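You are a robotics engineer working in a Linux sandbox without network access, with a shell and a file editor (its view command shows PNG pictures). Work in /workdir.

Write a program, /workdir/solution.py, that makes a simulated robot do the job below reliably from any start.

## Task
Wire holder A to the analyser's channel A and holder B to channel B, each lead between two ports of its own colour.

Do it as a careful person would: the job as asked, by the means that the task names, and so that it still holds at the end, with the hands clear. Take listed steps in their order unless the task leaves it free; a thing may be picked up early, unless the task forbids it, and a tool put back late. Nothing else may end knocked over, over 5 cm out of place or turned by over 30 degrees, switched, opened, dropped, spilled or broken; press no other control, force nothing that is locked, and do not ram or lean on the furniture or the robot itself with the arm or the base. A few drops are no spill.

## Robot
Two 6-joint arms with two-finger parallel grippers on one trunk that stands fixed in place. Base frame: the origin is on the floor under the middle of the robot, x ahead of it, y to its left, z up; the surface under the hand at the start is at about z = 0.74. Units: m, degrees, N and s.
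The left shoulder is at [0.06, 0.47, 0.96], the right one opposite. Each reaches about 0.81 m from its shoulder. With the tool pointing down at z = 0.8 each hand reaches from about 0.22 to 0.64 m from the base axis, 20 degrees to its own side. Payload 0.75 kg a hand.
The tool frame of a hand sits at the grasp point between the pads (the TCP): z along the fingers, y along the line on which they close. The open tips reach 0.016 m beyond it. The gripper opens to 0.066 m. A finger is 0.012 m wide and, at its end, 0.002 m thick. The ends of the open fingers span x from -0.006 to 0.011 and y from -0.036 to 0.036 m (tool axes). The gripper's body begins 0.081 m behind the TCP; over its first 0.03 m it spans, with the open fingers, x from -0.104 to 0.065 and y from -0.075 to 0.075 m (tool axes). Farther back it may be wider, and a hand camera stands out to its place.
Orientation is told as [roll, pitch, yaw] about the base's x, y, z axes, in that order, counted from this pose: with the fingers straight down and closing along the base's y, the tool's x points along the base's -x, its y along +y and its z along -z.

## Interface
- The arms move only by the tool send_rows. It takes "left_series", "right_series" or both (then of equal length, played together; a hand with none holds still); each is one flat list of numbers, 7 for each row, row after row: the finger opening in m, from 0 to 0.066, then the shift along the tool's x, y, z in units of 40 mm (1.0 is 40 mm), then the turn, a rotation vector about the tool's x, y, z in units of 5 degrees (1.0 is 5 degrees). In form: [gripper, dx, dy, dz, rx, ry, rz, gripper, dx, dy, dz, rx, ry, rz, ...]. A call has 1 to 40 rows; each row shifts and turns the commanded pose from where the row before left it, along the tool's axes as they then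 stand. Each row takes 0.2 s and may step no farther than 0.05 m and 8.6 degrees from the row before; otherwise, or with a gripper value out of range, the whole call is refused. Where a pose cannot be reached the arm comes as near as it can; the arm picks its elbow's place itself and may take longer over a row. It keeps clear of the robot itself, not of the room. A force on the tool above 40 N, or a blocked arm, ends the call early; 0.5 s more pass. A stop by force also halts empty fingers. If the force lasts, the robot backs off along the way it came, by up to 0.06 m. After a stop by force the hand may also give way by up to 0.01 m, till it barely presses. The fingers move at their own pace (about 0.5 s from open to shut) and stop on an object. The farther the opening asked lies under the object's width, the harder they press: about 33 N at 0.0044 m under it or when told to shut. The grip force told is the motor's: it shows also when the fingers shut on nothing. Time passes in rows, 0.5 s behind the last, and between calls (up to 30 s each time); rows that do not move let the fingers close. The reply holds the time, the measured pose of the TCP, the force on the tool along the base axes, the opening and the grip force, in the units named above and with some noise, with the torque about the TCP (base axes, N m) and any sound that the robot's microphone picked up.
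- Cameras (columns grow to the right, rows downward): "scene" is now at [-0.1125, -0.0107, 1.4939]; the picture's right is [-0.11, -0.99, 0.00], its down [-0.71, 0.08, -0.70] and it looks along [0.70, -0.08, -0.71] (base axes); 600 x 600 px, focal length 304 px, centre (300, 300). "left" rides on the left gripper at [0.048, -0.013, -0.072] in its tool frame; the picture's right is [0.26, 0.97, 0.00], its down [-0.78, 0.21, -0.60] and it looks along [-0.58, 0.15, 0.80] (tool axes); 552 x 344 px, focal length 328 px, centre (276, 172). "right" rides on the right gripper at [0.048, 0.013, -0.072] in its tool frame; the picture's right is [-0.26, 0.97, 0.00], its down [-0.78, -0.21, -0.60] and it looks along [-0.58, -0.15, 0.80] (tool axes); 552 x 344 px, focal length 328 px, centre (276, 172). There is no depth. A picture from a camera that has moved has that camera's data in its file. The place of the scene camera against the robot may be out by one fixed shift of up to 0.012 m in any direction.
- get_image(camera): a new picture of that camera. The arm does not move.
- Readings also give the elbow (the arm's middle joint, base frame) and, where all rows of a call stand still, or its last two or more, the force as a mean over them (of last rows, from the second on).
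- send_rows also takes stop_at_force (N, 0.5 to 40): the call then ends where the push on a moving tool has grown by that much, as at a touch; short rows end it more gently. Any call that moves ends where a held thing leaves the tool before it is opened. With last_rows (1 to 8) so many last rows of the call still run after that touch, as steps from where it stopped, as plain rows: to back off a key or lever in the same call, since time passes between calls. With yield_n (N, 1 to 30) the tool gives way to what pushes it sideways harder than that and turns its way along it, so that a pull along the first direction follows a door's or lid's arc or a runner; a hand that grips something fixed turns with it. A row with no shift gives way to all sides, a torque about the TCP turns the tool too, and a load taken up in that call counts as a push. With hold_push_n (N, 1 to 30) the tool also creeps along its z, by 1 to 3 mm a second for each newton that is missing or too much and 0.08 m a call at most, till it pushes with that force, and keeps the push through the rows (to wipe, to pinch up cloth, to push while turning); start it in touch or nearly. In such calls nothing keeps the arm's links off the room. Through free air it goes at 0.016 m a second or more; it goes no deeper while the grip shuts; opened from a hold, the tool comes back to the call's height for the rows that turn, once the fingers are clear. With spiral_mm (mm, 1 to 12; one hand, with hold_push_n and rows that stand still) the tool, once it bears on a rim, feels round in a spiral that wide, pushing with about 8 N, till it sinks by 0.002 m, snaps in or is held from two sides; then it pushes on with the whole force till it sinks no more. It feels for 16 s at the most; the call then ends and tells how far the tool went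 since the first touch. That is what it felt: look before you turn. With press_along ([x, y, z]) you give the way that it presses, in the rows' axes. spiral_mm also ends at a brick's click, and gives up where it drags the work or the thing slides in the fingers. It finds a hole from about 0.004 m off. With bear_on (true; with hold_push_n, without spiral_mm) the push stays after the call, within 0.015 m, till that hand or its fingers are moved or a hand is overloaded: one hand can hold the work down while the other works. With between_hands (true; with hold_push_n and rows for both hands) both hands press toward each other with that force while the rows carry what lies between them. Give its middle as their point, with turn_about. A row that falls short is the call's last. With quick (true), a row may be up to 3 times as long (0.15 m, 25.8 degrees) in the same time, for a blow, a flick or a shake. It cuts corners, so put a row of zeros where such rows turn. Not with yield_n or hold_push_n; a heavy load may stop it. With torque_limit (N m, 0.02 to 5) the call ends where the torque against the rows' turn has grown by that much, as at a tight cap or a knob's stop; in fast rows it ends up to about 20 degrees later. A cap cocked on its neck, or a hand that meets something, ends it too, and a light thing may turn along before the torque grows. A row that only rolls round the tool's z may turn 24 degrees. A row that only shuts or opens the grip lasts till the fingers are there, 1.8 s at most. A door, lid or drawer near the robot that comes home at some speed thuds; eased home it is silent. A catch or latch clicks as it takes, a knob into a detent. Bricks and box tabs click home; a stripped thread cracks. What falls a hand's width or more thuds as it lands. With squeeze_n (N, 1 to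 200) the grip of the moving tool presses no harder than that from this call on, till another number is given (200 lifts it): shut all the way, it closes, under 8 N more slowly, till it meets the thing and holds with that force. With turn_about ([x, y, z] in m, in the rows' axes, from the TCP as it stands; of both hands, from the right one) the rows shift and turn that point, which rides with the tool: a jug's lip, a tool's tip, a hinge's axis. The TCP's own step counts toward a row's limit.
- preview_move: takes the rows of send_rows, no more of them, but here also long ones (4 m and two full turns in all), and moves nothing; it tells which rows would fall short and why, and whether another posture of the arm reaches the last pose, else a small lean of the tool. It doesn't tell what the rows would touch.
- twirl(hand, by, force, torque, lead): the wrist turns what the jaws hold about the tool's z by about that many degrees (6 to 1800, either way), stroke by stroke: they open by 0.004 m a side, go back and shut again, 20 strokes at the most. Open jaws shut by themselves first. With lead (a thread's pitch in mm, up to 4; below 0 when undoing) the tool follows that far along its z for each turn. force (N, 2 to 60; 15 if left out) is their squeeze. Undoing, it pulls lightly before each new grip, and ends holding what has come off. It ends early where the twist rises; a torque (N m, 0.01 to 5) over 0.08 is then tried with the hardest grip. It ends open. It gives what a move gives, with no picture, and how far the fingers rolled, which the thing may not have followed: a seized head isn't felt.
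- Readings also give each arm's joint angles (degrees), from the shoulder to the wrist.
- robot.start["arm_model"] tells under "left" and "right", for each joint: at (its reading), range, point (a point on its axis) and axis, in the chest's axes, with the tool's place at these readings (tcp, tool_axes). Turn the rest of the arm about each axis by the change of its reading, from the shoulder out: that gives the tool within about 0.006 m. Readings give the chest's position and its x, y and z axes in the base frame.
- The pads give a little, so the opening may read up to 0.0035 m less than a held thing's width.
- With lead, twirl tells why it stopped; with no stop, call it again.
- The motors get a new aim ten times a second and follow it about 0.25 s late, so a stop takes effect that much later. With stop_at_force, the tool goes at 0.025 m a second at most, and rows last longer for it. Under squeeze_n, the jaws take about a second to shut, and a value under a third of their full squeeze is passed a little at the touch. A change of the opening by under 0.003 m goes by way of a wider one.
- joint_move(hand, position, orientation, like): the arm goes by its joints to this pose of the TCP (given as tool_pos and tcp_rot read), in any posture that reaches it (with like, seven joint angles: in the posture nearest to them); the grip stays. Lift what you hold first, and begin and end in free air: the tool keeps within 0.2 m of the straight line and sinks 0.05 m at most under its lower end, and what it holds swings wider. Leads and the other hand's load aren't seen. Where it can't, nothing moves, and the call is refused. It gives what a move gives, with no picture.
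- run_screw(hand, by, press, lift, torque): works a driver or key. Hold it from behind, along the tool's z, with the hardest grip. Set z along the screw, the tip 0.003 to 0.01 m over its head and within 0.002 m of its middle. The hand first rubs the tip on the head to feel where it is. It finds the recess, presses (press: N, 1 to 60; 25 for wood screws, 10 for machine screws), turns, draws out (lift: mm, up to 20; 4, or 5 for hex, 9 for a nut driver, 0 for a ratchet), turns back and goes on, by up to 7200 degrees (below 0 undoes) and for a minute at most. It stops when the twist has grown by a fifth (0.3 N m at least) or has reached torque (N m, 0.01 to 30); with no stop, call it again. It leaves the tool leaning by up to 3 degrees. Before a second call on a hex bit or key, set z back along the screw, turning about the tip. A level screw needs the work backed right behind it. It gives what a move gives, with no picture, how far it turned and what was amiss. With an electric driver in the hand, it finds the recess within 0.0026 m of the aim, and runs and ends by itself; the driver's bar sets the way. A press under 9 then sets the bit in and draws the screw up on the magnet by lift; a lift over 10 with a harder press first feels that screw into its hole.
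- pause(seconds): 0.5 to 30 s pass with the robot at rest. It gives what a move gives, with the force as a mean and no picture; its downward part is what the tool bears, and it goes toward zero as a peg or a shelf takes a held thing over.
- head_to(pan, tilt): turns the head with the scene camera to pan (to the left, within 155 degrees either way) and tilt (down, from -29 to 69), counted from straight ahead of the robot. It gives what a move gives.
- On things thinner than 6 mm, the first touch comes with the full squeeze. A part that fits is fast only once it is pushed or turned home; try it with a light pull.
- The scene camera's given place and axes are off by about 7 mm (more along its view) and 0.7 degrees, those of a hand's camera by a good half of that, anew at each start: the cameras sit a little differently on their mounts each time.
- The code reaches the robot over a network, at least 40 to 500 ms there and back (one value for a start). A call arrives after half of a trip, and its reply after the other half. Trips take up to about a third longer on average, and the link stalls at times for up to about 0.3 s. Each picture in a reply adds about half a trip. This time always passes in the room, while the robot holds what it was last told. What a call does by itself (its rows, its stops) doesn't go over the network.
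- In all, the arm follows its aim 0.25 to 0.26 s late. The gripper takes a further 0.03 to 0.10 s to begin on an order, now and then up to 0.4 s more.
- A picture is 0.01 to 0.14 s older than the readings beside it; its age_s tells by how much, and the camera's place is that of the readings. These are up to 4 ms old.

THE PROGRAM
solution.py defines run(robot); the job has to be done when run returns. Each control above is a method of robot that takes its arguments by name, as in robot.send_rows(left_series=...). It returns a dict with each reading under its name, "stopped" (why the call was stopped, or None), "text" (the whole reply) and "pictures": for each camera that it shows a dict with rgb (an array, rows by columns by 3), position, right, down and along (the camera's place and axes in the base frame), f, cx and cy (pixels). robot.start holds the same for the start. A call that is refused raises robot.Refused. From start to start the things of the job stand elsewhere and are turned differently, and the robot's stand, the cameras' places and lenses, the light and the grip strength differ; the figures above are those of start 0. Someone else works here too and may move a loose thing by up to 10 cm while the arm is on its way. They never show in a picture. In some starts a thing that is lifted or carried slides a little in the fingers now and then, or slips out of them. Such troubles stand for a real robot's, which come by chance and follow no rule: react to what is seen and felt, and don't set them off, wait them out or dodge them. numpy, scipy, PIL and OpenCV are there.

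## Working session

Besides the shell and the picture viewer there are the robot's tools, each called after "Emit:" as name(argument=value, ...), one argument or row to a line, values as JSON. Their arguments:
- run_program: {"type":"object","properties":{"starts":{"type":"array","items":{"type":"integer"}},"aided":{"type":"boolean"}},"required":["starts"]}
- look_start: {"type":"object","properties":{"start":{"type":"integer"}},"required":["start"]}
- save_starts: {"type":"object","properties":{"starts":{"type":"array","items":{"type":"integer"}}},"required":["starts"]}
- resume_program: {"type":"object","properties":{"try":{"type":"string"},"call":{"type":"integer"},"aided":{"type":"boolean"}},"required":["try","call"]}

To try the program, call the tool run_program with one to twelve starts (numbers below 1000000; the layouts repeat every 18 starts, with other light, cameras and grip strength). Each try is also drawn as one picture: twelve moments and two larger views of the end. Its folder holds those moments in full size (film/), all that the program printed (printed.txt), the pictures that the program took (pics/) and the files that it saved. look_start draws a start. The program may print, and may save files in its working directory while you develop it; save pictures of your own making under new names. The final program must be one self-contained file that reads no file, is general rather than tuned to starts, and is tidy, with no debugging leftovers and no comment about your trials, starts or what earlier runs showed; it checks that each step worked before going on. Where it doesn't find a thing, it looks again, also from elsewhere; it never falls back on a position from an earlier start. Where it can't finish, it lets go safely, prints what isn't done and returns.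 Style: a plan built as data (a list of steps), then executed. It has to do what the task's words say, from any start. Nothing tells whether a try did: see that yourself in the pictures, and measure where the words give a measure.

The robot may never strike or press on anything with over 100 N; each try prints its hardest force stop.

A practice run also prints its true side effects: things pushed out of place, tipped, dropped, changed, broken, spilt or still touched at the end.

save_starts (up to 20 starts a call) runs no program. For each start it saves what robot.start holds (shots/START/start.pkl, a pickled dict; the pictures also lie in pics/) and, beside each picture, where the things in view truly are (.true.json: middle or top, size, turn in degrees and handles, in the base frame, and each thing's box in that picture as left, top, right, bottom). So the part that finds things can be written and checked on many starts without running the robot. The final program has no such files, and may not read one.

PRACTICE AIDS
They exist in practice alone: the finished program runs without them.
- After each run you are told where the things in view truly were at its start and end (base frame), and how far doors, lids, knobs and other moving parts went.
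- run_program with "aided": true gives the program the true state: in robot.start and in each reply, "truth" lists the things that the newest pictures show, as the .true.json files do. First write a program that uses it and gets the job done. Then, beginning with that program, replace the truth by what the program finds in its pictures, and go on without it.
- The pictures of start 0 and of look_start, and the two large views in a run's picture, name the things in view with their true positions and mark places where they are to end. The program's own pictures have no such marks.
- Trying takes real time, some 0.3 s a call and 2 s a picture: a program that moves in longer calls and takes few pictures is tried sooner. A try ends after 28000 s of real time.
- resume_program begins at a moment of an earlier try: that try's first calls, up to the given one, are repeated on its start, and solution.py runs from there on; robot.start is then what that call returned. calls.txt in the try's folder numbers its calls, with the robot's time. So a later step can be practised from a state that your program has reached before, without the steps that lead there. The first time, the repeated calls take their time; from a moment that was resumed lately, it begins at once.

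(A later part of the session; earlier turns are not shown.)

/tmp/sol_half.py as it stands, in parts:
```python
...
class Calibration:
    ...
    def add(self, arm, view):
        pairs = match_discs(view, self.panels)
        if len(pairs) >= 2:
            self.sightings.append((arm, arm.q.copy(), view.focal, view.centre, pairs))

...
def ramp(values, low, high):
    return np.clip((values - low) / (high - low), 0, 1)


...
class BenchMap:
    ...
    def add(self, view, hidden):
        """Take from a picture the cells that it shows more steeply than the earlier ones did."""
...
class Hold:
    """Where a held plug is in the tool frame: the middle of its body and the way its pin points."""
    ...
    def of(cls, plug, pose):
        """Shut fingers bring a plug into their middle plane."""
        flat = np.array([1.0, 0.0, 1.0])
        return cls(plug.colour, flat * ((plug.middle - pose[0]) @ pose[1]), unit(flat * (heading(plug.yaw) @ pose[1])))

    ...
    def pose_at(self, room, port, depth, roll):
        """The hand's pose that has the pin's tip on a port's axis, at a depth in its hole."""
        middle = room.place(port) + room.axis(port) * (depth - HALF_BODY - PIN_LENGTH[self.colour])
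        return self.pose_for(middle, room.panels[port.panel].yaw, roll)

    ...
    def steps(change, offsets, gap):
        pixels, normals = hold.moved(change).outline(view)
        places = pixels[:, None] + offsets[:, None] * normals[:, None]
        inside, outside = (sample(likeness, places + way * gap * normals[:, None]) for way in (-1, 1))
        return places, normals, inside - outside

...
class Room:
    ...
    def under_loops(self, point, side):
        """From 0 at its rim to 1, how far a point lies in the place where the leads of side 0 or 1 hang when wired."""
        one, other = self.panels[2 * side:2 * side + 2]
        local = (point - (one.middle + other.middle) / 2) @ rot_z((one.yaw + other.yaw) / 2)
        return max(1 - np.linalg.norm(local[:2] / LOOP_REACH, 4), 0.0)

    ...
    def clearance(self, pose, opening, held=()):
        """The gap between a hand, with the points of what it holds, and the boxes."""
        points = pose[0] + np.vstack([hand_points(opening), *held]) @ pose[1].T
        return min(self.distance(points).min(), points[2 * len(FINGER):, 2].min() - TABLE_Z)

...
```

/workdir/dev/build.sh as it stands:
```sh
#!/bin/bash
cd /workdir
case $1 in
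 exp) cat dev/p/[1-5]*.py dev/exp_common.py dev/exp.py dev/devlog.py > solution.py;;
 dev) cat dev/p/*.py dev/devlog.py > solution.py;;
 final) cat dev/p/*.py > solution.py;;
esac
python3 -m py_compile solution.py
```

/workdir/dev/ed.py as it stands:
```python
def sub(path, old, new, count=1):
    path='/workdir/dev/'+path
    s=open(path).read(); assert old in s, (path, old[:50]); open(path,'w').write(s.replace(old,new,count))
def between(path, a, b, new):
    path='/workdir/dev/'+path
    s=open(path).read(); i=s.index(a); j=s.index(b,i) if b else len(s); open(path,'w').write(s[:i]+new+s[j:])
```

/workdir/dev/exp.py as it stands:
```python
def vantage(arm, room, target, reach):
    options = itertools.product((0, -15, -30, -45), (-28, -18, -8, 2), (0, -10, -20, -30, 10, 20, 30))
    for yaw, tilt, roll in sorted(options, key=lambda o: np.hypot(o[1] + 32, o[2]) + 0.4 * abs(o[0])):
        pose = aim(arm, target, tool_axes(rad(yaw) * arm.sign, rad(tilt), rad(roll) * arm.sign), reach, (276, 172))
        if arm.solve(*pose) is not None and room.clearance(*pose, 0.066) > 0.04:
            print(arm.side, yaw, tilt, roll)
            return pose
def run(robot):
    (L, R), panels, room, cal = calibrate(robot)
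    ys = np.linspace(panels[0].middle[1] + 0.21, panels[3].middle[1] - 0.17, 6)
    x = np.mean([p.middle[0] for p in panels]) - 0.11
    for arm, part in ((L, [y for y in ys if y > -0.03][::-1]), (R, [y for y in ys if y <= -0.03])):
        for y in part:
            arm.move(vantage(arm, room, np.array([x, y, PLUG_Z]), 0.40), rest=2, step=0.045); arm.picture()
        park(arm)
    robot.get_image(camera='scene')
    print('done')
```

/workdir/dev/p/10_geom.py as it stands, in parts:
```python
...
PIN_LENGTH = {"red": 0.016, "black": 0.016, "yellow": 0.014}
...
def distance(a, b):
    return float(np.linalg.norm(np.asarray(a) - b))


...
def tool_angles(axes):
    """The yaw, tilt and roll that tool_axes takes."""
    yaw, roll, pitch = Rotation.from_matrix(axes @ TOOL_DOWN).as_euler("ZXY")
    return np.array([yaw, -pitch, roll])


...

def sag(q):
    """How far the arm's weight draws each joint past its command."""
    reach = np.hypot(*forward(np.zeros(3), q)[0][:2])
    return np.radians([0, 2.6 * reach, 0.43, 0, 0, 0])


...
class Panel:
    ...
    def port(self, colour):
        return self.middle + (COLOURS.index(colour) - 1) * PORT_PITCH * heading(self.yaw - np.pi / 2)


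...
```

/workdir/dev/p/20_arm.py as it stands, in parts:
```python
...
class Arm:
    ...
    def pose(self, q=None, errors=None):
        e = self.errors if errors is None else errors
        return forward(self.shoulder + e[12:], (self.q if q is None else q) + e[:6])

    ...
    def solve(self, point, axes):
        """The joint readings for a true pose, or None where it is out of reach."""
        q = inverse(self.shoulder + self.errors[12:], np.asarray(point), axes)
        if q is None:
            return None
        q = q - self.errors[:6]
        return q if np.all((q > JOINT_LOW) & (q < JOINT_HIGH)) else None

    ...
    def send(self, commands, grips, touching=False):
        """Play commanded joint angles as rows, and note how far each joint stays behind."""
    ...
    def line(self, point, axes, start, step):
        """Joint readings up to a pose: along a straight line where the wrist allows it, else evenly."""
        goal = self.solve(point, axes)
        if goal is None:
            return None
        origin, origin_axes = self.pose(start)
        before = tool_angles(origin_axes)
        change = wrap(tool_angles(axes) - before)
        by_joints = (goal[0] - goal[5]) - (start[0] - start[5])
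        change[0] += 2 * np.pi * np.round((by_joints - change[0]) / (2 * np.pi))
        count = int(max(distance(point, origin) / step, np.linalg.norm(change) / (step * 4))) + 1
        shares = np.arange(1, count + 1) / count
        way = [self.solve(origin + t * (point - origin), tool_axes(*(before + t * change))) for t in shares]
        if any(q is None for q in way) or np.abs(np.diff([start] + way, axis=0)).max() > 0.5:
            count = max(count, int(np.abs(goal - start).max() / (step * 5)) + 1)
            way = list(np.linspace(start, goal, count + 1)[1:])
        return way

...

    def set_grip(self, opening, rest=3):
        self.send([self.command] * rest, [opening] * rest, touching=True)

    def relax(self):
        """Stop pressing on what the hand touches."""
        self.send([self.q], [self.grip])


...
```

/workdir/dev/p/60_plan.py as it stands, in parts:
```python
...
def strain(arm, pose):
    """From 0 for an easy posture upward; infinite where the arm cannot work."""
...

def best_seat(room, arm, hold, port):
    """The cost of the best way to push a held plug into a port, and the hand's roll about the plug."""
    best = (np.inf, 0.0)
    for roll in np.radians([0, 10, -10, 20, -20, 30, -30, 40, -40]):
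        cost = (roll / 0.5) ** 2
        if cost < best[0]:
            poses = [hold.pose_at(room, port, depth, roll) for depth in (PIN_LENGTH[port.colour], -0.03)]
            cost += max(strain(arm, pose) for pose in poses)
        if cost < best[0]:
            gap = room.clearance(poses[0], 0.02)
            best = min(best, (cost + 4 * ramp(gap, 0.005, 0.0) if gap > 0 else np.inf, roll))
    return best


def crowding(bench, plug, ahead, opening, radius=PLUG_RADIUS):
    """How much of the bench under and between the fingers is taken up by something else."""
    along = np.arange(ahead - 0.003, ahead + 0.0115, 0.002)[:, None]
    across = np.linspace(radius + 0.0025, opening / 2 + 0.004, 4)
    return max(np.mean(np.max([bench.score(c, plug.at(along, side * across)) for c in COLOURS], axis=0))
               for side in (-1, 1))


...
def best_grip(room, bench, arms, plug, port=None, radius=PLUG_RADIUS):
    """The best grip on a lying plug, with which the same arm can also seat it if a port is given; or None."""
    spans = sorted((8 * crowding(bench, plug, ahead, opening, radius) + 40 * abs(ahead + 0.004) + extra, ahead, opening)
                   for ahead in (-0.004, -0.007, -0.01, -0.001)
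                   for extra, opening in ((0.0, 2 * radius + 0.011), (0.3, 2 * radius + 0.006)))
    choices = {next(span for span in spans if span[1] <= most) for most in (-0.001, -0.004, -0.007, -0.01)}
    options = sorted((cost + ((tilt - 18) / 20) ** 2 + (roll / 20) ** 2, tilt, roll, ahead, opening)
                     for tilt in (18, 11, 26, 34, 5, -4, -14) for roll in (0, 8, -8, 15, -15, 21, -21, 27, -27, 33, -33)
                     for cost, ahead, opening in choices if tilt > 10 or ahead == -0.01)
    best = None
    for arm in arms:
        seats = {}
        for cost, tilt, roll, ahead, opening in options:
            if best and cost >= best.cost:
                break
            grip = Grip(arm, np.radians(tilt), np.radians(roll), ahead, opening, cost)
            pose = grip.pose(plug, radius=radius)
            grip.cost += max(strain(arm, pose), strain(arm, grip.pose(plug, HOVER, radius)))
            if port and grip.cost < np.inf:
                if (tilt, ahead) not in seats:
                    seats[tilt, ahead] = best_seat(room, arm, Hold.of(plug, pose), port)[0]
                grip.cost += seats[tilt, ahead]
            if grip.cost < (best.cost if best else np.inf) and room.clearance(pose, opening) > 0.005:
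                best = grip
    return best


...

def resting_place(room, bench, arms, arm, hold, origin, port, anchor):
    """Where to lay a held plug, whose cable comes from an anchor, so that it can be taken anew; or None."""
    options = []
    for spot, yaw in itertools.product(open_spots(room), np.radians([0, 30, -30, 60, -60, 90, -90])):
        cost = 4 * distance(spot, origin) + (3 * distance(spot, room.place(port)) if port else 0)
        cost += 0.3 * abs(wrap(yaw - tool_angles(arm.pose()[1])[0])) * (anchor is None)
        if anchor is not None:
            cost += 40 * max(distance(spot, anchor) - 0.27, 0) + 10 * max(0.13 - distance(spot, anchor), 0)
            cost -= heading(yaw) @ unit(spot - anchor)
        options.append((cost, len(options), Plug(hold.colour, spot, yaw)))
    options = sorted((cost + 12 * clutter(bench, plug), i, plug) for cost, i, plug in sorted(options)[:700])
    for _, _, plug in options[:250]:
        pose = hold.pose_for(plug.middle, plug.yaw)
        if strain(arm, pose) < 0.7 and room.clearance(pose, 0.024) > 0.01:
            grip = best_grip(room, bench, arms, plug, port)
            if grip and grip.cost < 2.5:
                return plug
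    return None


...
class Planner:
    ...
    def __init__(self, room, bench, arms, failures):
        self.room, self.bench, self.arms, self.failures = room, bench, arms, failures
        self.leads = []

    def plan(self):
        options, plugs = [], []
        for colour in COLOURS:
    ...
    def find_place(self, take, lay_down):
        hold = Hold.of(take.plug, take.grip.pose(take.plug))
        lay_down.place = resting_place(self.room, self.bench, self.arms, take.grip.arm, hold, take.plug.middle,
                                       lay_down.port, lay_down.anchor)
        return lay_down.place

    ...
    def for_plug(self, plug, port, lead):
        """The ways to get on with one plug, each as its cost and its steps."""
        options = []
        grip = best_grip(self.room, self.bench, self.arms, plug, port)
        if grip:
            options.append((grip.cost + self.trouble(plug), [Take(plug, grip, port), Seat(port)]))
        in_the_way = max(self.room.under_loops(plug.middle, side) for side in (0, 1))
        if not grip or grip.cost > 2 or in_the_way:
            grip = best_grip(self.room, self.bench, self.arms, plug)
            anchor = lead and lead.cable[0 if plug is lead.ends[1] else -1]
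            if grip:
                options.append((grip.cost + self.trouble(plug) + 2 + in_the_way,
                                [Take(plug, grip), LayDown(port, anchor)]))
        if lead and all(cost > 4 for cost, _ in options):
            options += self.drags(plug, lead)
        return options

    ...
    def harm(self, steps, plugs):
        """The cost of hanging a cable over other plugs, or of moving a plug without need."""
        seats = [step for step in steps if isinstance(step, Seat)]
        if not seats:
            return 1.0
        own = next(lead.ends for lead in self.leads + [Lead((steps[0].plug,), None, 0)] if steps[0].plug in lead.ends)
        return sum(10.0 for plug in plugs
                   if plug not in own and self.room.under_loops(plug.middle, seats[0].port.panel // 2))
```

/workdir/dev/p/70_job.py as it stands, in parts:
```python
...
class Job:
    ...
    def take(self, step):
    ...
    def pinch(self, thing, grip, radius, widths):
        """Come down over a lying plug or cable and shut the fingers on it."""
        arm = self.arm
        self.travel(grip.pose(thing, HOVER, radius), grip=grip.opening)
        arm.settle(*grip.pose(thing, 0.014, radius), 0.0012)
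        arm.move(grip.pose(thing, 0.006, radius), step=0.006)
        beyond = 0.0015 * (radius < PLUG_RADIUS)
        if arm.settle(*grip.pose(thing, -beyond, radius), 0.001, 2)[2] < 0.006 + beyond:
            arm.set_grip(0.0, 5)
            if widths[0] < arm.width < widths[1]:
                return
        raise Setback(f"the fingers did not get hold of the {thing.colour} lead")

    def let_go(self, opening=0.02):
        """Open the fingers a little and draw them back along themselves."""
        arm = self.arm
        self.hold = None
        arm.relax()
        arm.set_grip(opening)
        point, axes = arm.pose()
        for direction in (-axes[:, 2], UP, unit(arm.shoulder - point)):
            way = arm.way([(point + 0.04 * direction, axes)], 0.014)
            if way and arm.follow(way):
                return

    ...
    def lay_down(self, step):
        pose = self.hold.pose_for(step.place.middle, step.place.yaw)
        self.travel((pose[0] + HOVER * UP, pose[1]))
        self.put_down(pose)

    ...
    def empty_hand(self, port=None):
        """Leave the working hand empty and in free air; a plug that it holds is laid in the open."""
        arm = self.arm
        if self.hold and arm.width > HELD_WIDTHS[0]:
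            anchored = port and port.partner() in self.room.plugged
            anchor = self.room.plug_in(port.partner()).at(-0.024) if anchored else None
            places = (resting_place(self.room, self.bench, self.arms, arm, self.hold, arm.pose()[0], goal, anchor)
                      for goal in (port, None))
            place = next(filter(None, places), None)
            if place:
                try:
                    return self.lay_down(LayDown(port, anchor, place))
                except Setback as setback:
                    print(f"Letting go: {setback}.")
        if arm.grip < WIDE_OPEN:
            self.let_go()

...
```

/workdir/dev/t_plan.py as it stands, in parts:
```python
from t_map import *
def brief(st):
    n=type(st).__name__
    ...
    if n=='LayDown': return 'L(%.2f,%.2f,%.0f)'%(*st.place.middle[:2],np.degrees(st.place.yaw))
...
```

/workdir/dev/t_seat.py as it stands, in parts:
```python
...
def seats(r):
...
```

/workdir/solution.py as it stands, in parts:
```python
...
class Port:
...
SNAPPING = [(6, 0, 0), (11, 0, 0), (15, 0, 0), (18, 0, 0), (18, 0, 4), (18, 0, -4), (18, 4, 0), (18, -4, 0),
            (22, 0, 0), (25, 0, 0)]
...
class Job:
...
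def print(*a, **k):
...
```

```bash
cd /workdir/dev; python3 - <<'E'
from ed import *
A='p/20_arm.py'; P='p/60_plan.py'; J='p/70_job.py'
sub(A,'''        by_joints = (goal[0] - goal[5]) - (start[0] - start[5])
        change[0] += 2 * np.pi * np.round((by_joints - change[0]) / (2 * np.pi))
''','''        change[0] += 2 * np.pi * np.round((swing(start, goal) - change[0]) / (2 * np.pi))
''')
sub('p/10_geom.py','''def sag(q):''','''def swing(start, goal):
    """About how far the hand turns about the upright between two postures."""
    return (goal[0] - goal[5]) - (start[0] - start[5])


def sag(q):''')
between(A,'    def set_grip(','    def relax(','''    def set_grip(self, opening):
        """Stop pressing on what the hand touches, then open or shut the fingers."""
        grips = [self.grip] + [opening] * (3 if opening else 5)
        self.send([self.q] * len(grips), grips, touching=True)

''')
sub(J,'arm.set_grip(0.0, 5)','arm.set_grip(0.0)',2)
sub(J,'''        arm.relax()
        arm.set_grip(opening)''','''        arm.relax()
        arm.set_grip(opening)''')
between(P,'def best_seat(','def crowding(','''def winding(arm, pose, goal):
    """The cost of carrying a plug so that the hand has to turn the long way round, which winds up its cable."""
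    return 4 * ramp(abs(swing(arm.solve(*pose), arm.solve(*goal))), 3.3, 4.2)


def best_seat(room, arm, hold, port):
    """The cost of the best way to push a held plug into a port, and the hand's roll about the plug."""
    best = (np.inf, 0.0)
    for roll in np.radians([0, 10, -10, 20, -20, 30, -30, 40, -40]):
        cost = (roll / 0.5) ** 2
        if cost < best[0]:
            poses = [hold.pose_at(room, port, depth, roll) for depth in (PIN_LENGTH[port.colour], -0.03)]
            cost += max(strain(arm, pose) for pose in poses)
        if cost < best[0]:
            gap = room.clearance(poses[0], 0.02)
            best = min(best, (cost + 4 * ramp(gap, 0.005, 0.0) if gap > 0 else np.inf, roll))
    return best


''')
sub(P,'''                if (tilt, ahead) not in seats:
                    seats[tilt, ahead] = best_seat(room, arm, Hold.of(plug, pose), port)[0]
                grip.cost += seats[tilt, ahead]
''','''                hold = Hold.of(plug, pose)
                if (tilt, ahead) not in seats:
                    seats[tilt, ahead] = best_seat(room, arm, hold, port)
                seat_cost, seat_roll = seats[tilt, ahead]
                goal = hold.pose_at(room, port, 0.0, seat_roll)
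                grip.cost += seat_cost + (winding(arm, pose, goal) if seat_cost < np.inf else 0)
''')
sub(P,'''    return 4 * ramp(abs(swing(arm.solve(*pose), arm.solve(*goal))), 3.3, 4.2)
''','''    start, end = arm.solve(*pose), arm.solve(*goal)
    return np.inf if start is None or end is None else 4 * ramp(abs(swing(start, end)), 3.3, 4.2)
''')
sub(P,'''                goal = hold.pose_at(room, port, 0.0, seat_roll)
                grip.cost += seat_cost + (winding(arm, pose, goal) if seat_cost < np.inf else 0)
''','''                grip.cost += seat_cost + winding(arm, pose, hold.pose_at(room, port, 0.0, seat_roll))
''')
sub(P,'''def resting_place(room, bench, arms, arm, hold, origin, port, anchor):
    """Where to lay a held plug, whose cable comes from an anchor, so that it can be taken anew; or None."""
''','''def resting_place(room, bench, arms, arm, hold, origin, port, anchor):
    """Where to take a held plug from a pose, its cable coming from an anchor, to grip it anew; or None."""
''')
sub(P,'''cost = 4 * distance(spot, origin) +''','''cost = 4 * distance(spot, origin[0]) +''')
sub(P,'''tool_angles(arm.pose()[1])[0])) * (anchor is None)''','''tool_angles(origin[1])[0])) * (anchor is None)''')
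sub(P,'''        if strain(arm, pose) < 0.7 and room.clearance''','''        if strain(arm, pose) + winding(arm, origin, pose) < 0.7 and room.clearance''')
sub(P,'''        hold = Hold.of(take.plug, take.grip.pose(take.plug))
        lay_down.place = resting_place(self.room, self.bench, self.arms, take.grip.arm, hold, take.plug.middle,
''','''        pose = take.grip.pose(take.plug)
        lay_down.place = resting_place(self.room, self.bench, self.arms, take.grip.arm, Hold.of(take.plug, pose), pose,
''')
sub(J,'self.hold, arm.pose()[0], goal, anchor)','self.hold, arm.pose(), goal, anchor)')
sub(P,'''        self.leads = []

''','''        self.leads = []
        self.stuck = set()  # leads with a plug that cannot be gripped where it lies

''')
sub(P,'''        if lead and all(cost > 4 for cost, _ in options):
''','''        if lead and not options:
            self.stuck.add(lead)
        if lead and all(cost > 4 for cost, _ in options):
''')
between(P,'''        own = next(lead.ends''',None,'''        own = next((lead.ends for lead in self.leads if steps[0].plug in lead.ends), [steps[0].plug])
        side = seats[0].port.panel // 2
        return (sum(10.0 for plug in plugs if plug not in own and self.room.under_loops(plug.middle, side))
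                + sum(6.0 for lead in self.stuck
                      if lead.ends is not own and any(self.room.under_loops(point, side) for point in lead.cable[::5])))


''')
sub(P,'"""The cost of hanging a cable over other plugs, or of moving a plug without need."""','"""The cost of hanging a cable over other plugs or over their way out, or of moving a plug without need."""')
E
python3 t_replan.py 014_start8 471 513; python3 t_plan.py | cut -c1-100
```

```text
red [('1.19', [[0.32, 0.42], [0.3, 0.13]])] []
black [('1.14', [[0.4, 0.35], [0.43, 0.02]])] []
yellow [('1.16', [[0.49, 0.4], [0.38, 0.1]])] []
  5.9+1 T(l y 0.38,0.10 t18 r8 c1.4) L
  6.1+1 T(l r 0.30,0.13 t18 r0 c2.1) L
  6.3+1 T(l b 0.43,0.02 t11 r27 c1.9) L
  1.3+10 T(l y 0.49,0.40 t18 r0 c0.0) S0 T(l y 0.38,0.10 t18 r8 c1.5) S1
  1.9+10 T(l b 0.40,0.35 t18 r0 c0.0) S0 T(l b 0.43,0.02 t18 r27 c2.3) S1
  2.7+10 T(l y 0.38,0.10 t18 r8 c1.5) S1
  3.0+10 T(l b 0.43,0.02 t18 r27 c2.3) S1
red [('1.16', [[0.3, 0.12], [0.32, 0.42]])] []
black [('1.14', [[0.4, 0.35], [0.43, 0.03]])] []
yellow [('1.01', [[0.49, 0.41], [0.28, 0.2]])] []
  1.9+0 T(l b 0.40,0.35 t18 r0 c0.0) S0 T(l b 0.43,0.03 t18 r27 c2.4) S1
  3.0+0 T(l b 0.43,0.03 t18 r27 c2.4) S1
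  6.3+1 T(l b 0.43,0.03 t11 r27 c1.9) L
  0.3+10 T(l y 0.49,0.41 t18 r0 c0.0) S0 T(l y 0.28,0.20 t18 r-8 c0.3) S1
  1.5+10 T(l y 0.28,0.20 t18 r-8 c0.3) S1
  1.7+10 T(l r 0.32,0.42 t18 r0 c0.1) S0 T(l r 0.30,0.12 t18 r0 c2.0) S1
  2.8+10 T(l r 0.30,0.12 t18 r0 c2.0) S1
0 T(l y 0.41,0.32 t18 r0 c0.0) S0 T(l y 0.43,-0.00 t26 r0 c0.9) S1 5.6s
1 T(l b 0.40,0.24 t18 r0 c0.0) L(0.36,0.19,90) 8.5s
2 T(l y 0.53,0.17 t18 r-8 c0.6) S0 T(r y 0.48,-0.15 t18 r8 c0.3) S1 4.5s
3 T(r b 0.35,-0.25 t18 r0 c0.1) L(0.30,-0.32,90) 7.7s
4 T(r b 0.43,-0.14 t18 r-8 c0.3) S2 T(r b 0.48,-0.47 t26 r15 c1.5) S3 4.8s
5 T(r b 0.44,-0.61 t11 r0 c0.2) S3 T(r b 0.42,-0.28 t18 r0 c0.4) S2 2.8s
6 T(r b 0.42,-0.13 t18 r0 c0.0) L(0.37,-0.23,90) 14.1s
7 T(r r 0.39,-0.37 t18 r0 c0.3) L(0.35,-0.32,-90) 9.6s
8 T(r b 0.36,-0.39 t18 r0 c0.1) L(0.27,-0.29,-90) 8.9s
10 T(l y 0.40,0.14 t18 r-8 c0.4) L(0.30,0.09,90) 13.1s
11 T(r b 0.36,-0.06 t18 r0 c0.0) S2 T(r b 0.42,-0.38 t11 r0 c0.3) S3 13.9s
12 T(l b 0.33,0.03 t18 r0 c0.0) L(0.30,0.08,-90) 8.1s
13 T(l y 0.44,0.32 t18 r0 c0.0) S0 T(l y 0.47,-0.00 t18 r27 c3.4) S1 6.1s
14 T(l y 0.38,0.39 t18 r0 c0.0) S0 T(l y 0.35,0.06 t18 r0 c0.1) S1 8.0s
15 T(r b 0.38,-0.10 t18 r0 c0.2) L(0.30,-0.07,-90) 7.1s
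16 T(r b 0.51,-0.55 t11 r0 c0.2) S3 T(r b 0.51,-0.23 t26 r-21 c2.1) S2 4.8s
17 T(r b 0.36,-0.13 t18 r0 c0.0) L(0.30,-0.17,90) 6.7s
```

```bash
cd /workdir/dev; ./build.sh dev; cat >> ../solution.py <<'E'

_push = Job.push; _HALF = []
def _half(self, port, roll, pushes, *a):
    if pushes is SNAPPING and port not in _HALF and port in (Port(1, 'black'), Port(3, 'red'), Port(2, 'yellow')):
        _HALF.append(port); print('HALF', port); return True
    return _push(self, port, roll, pushes, *a)
Job.push = _half
E
```

```text
(no output)
```

Emit:
run_program(
  starts=[14,15,16,17],
  aided=true,
)

```text
start 14: the program ran to its end; ended at 961 s after 732 calls; force stops 0; side effects: none; picture: runs/015_start14/film.png
truly, at the start (base frame, m): red lead middle [0.264, 0.191, 0.743]; red plug middle [0.26, 0.358, 0.746], turned 117.0 degrees; red plug middle [0.268, 0.024, 0.746], turned 161.0 degrees; black lead middle [0.316, 0.158, 0.743]; black plug middle [0.304, 0.324, 0.746], turned 133.0 degrees; black plug middle [0.327, -0.009, 0.746], turned -178.0 degrees; yellow lead middle [0.363, 0.229, 0.743]; yellow plug middle [0.376, 0.394, 0.746], turned 160.0 degrees; yellow plug middle [0.35, 0.063, 0.746], turned 137.0 degrees; red lead middle [0.415, -0.266, 0.743]; red plug middle [0.406, -0.1, 0.746], turned 119.0 degrees; red plug middle [0.423, -0.433, 0.746], turned 162.0 degrees; black lead middle [0.299, -0.254, 0.743]; black plug middle [0.29, -0.087, 0.746], turned 178.0 degrees; black plug middle [0.297, -0.42, 0.746], turned 4.0 degrees; yellow lead middle [0.322, -0.359, 0.743]
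truly, at the end (base frame, m): red lead middle [0.372, 0.181, 0.776]; red plug middle [0.449, 0.075, 0.785], turned -90.0 degrees; black lead middle [0.373, 0.14, 0.774]; black plug middle [0.448, 0.035, 0.785], turned 88.0 degrees; yellow lead middle [0.376, 0.104, 0.771]; yellow plug middle [0.448, -0.005, 0.785], turned -91.0 degrees; red lead middle [0.392, -0.206, 0.769]; red plug middle [0.449, -0.095, 0.785], turned 90.0 degrees; red plug middle [0.449, -0.3, 0.785], turned 101.0 degrees; black lead middle [0.374, -0.235, 0.773]; black plug middle [0.449, -0.135, 0.785], turned -89.0 degrees; yellow lead middle [0.381, -0.284, 0.774]; yellow plug middle [0.442, -0.176, 0.785], turned 92.0 degrees; sealed battery carton middle [0.39, 0.632, 0.8], turned 0.0 degrees; sealed battery carton middle [0.39, 0.688, 0.8], turned 0.0 degrees; carton comb middle [0.39, 0.66, 0.755], turned -90.0 degrees
[732 961s] Both holders are wired.

start 15: the program ran to its end; ended at 1138 s after 782 calls; force stops 0; side effects: none; picture: runs/015_start15/film.png
truly, at the start (base frame, m): red lead middle [0.245, 0.105, 0.743]; red plug middle [0.232, 0.271, 0.746], turned 120.0 degrees; red plug middle [0.258, -0.062, 0.746], turned 164.0 degrees; black lead middle [0.346, 0.058, 0.743]; black plug middle [0.312, 0.221, 0.746], turned 144.0 degrees; black plug middle [0.38, -0.106, 0.746], turned -180.0 degrees; yellow lead middle [0.409, 0.134, 0.743]; yellow plug middle [0.407, 0.3, 0.746], turned 165.0 degrees; yellow plug middle [0.411, -0.032, 0.746], turned 142.0 degrees; red lead middle [0.375, -0.446, 0.743]; red plug middle [0.314, -0.291, 0.746], turned 142.0 degrees; red plug middle [0.436, -0.602, 0.746], turned -179.0 degrees; black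 lead middle [0.337, -0.324, 0.743]; black plug middle [0.307, -0.159, 0.746], turned 151.0 degrees; yellow lead middle [0.362, -0.512, 0.745]; yellow plug middle [0.388, -0.349, 0.746], turned 171.0 degrees
truly, at the end (base frame, m): red lead middle [0.372, 0.081, 0.776]; red plug middle [0.449, -0.025, 0.785], turned -89.0 degrees; black lead middle [0.373, 0.042, 0.774]; black plug middle [0.448, -0.065, 0.785], turned -89.0 degrees; yellow lead middle [0.377, 0.005, 0.772]; yellow plug middle [0.448, 0.1, 0.785], turned 89.0 degrees; yellow plug middle [0.447, -0.105, 0.785], turned -93.0 degrees; red lead middle [0.381, -0.301, 0.772]; red plug middle [0.449, -0.195, 0.785], turned 90.0 degrees; red plug middle [0.448, -0.4, 0.785], turned 87.0 degrees; black lead middle [0.382, -0.332, 0.769]; black plug middle [0.449, -0.235, 0.785], turned -89.0 degrees; black plug middle [0.448, -0.44, 0.785], turned -90.0 degrees; yellow lead middle [0.39, -0.377, 0.767]; yellow plug middle [0.447, -0.275, 0.785], turned 91.0 degrees; yellow plug middle [0.447, -0.48, 0.785], turned -88.0 degrees
[782 1138s] Both holders are wired.

start 16: the program ran to its end; ended at 1327 s after 947 calls; force stops 2, the hardest at 55 N; side effects: none; picture: runs/015_start16/film.png
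truly, at the start (base frame, m): red lead middle [0.392, 0.167, 0.743]; red plug middle [0.402, 0.334, 0.746], turned 112.0 degrees; red plug middle [0.382, 0.001, 0.746], turned 156.0 degrees; black lead middle [0.475, 0.02, 0.743]; black plug middle [0.433, 0.181, 0.746], turned 88.0 degrees; black plug middle [0.517, -0.142, 0.746], turned -167.0 degrees; yellow lead middle [0.467, 0.076, 0.744]; yellow plug middle [0.489, 0.24, 0.746], turned -7.0 degrees; yellow plug middle [0.453, -0.09, 0.746], turned 177.0 degrees; red lead middle [0.384, -0.282, 0.743]; red plug middle [0.386, -0.115, 0.746], turned 115.0 degrees; red plug middle [0.382, -0.449, 0.746], turned 159.0 degrees; black lead middle [0.505, -0.389, 0.743]; black plug middle [0.503, -0.222, 0.746], turned 130.0 degrees; yellow lead middle [0.342, -0.436, 0.743]; yellow plug middle [0.337, -0.27, 0.746], turned 166.0 degrees
truly, at the end (base frame, m): red lead middle [0.474, 0.082, 0.771]; red plug middle [0.549, 0.18, 0.785], turned -88.0 degrees; red plug middle [0.548, -0.025, 0.785], turned 140.0 degrees; black lead middle [0.485, 0.041, 0.773]; black plug middle [0.548, 0.14, 0.785], turned -88.0 degrees; black plug middle [0.549, -0.065, 0.785], turned -91.0 degrees; yellow lead middle [0.479, -0.006, 0.787]; yellow plug middle [0.547, 0.1, 0.785], turned -89.0 degrees; yellow plug middle [0.547, -0.105, 0.785], turned -90.0 degrees; red lead middle [0.474, -0.294, 0.772]; red plug middle [0.549, -0.4, 0.785], turned -99.0 degrees; black lead middle [0.49, -0.344, 0.77]; black plug middle [0.549, -0.44, 0.785], turned -91.0 degrees; yellow lead middle [0.473, -0.375, 0.774]; yellow plug middle [0.548, -0.48, 0.785], turned -90.0 degrees; sealed battery carton middle [0.49, 0.532, 0.8],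 turned 0.0 degrees
[947 1327s] Both holders are wired.

start 17: the program ran to its end; ended at 1061 s after 841 calls; force stops 0; side effects: none; picture: runs/015_start17/film.png
truly, at the start (base frame, m): red lead middle [0.272, 0.133, 0.743]; red plug middle [0.278, 0.3, 0.746], turned 114.0 degrees; red plug middle [0.267, -0.034, 0.746], turned 158.0 degrees; black lead middle [0.375, 0.204, 0.743]; black plug middle [0.327, 0.364, 0.746], turned 159.0 degrees; black plug middle [0.424, 0.044, 0.746], turned -164.0 degrees; yellow lead middle [0.408, 0.122, 0.744]; yellow plug middle [0.416, 0.288, 0.746], turned 123.0 degrees; yellow plug middle [0.431, -0.044, 0.746], turned 178.0 degrees; red lead middle [0.406, -0.382, 0.743]; red plug middle [0.425, -0.216, 0.746], turned 109.0 degrees; red plug middle [0.387, -0.548, 0.746], turned 153.0 degrees; black lead middle [0.346, -0.295, 0.743]; black plug middle [0.363, -0.129, 0.746], turned 123.0 degrees; black plug middle [0.328, -0.461, 0.746], turned 172.0 degrees; yellow lead middle [0.274, -0.299, 0.743]
truly, at the end (base frame, m): red lead middle [0.374, 0.174, 0.771]; red plug middle [0.448, 0.28, 0.785], turned 89.0 degrees; red plug middle [0.449, 0.075, 0.785], turned 91.0 degrees; black lead middle [0.376, 0.146, 0.773]; black plug middle [0.448, 0.24, 0.785], turned 95.0 degrees; yellow lead middle [0.373, 0.097, 0.769]; yellow plug middle [0.447, 0.2, 0.785], turned -88.0 degrees; yellow plug middle [0.448, -0.005, 0.785], turned 90.0 degrees; red lead middle [0.386, -0.203, 0.769]; red plug middle [0.449, -0.095, 0.785], turned 90.0 degrees; red plug middle [0.448, -0.3, 0.785], turned 87.0 degrees; black lead middle [0.387, -0.242, 0.77]; black plug middle [0.449, -0.135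, 0.785], turned 90.0 degrees; black plug middle [0.449, -0.34, 0.785], turned 89.0 degrees; yellow lead middle [0.373, -0.275, 0.772]; yellow plug middle [0.447, -0.175, 0.785], turned -15.0 degrees
[841 1061s] Both holders are wired.
```

```bash
cd /workdir/dev; python3 summ.py 015_start{14,15,16,17}; grep -h HALF ../runs/015_*/out.txt | wc -l
```

```text
== 015_start14 [732 961s] Both holders are wired. | share min 0.81 max along 2.5 across 1.9 pitch 3.5 | pinch err [2.5 1.7 1.4]
    3 [8,1,0]  3 [1,1,0]  2 [0,0,5]  1 [0,10,0]  0 [2,1,1]  1 [1,1,0]  2 [0,0,5]  3 [0,1,0]
   [639 838s]   DrawOut(3red)
   [684 898s]   DrawOut(1black)
   truth: 11 seen, x -16.5..-8.6, off 3.9
== 015_start15 [782 1138s] Both holders are wired. | share min 0.76 max along 3.2 across 2.0 pitch 2.8 | pinch err [3.8 2.1 2.7]
    3 [8,1,0]  3 [1,1,1]  2 [0,0,6]  3 [1,1,1]  2 [0,0,0]  1 [1,8,1]  0 [0,0,-1]  1 [0,0,0]  2 [0,0,0]  3 [0,1,1]
   [653 957s]   DrawOut(3red)
   [693 1010s]   DrawOut(2yellow)
   [737 1073s]   DrawOut(1black)
   truth: 10 seen, x -12.3..-10.0, off 2.3
== 015_start16 [947 1327s] Both holders are wired. | share min 0.26 max along 11.4 across 5.2 pitch 15.9 | pinch err [2.  2.8 1.7]
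    3 [8,1,0]  3 [0,1,0]  2 [-1,1,7]  3 [0,1,0]  2 [-1,1,-1]  1 [2,7,1]  0 [0,1,1]  1 [2,None,2]  1 [2,None,1]  1 [2,None,1]  3 [0,1,0]  2 [-1,0,-1]  1 [2,1,2]  0 [0,1,1]
   [619 851s]   DrawOut(3red)
   [661 904s]   DrawOut(2yellow)
   [704 963s]   DrawOut(1black)
   [715 978s] Planning anew: the black port of channel A cannot be reached with this grip.
   [717 985s] Letting go: the left arm was stopped on its way: stopped in row 18 (left hand): the force on the tool passed its limit 
   [761 1046s] Planning anew: the black port of channel A cannot be reached with this grip.
   [826 1141s]    pushed False snap depth 20.0 [-0.1  1.5] roll 20 F [1. 1. 0.]
   [831 1147s] Planning anew: the black plug is not seen to sit in the fingers.
   [876 1219s] Planning anew: the fingers did not get hold of the black lead.
   call 717 stopped in row 18 (left hand): the force on the tool passed its limit at 55 N (the reading 
   call 826 stopped in row 1 (right hand): the force on the tool passed its limit at 40 N (the reading 
   truth: 12 seen, x -18.2..-15.3, off 3.2
== 015_start17 [841 1061s] Both holders are wired. | share min 0.74 max along 2.5 across 2.2 pitch 2.9 | pinch err [1.3 2.3 3.1]
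    0 [1,1,1]  1 [0,8,0]  0 [1,1,1]  1 [0,0,0]  2 [-1,0,7]  3 [7,0,0]  3 [1,0,1]  2 [0,0,1]  1 [0,0,0]  0 [1,1,1]
   [710 901s]   DrawOut(1black)
   [757 959s]   DrawOut(2yellow)
   [796 1003s]   DrawOut(3red)
   truth: 10 seen, x -14.0..-12.1, off 0.9
12
```

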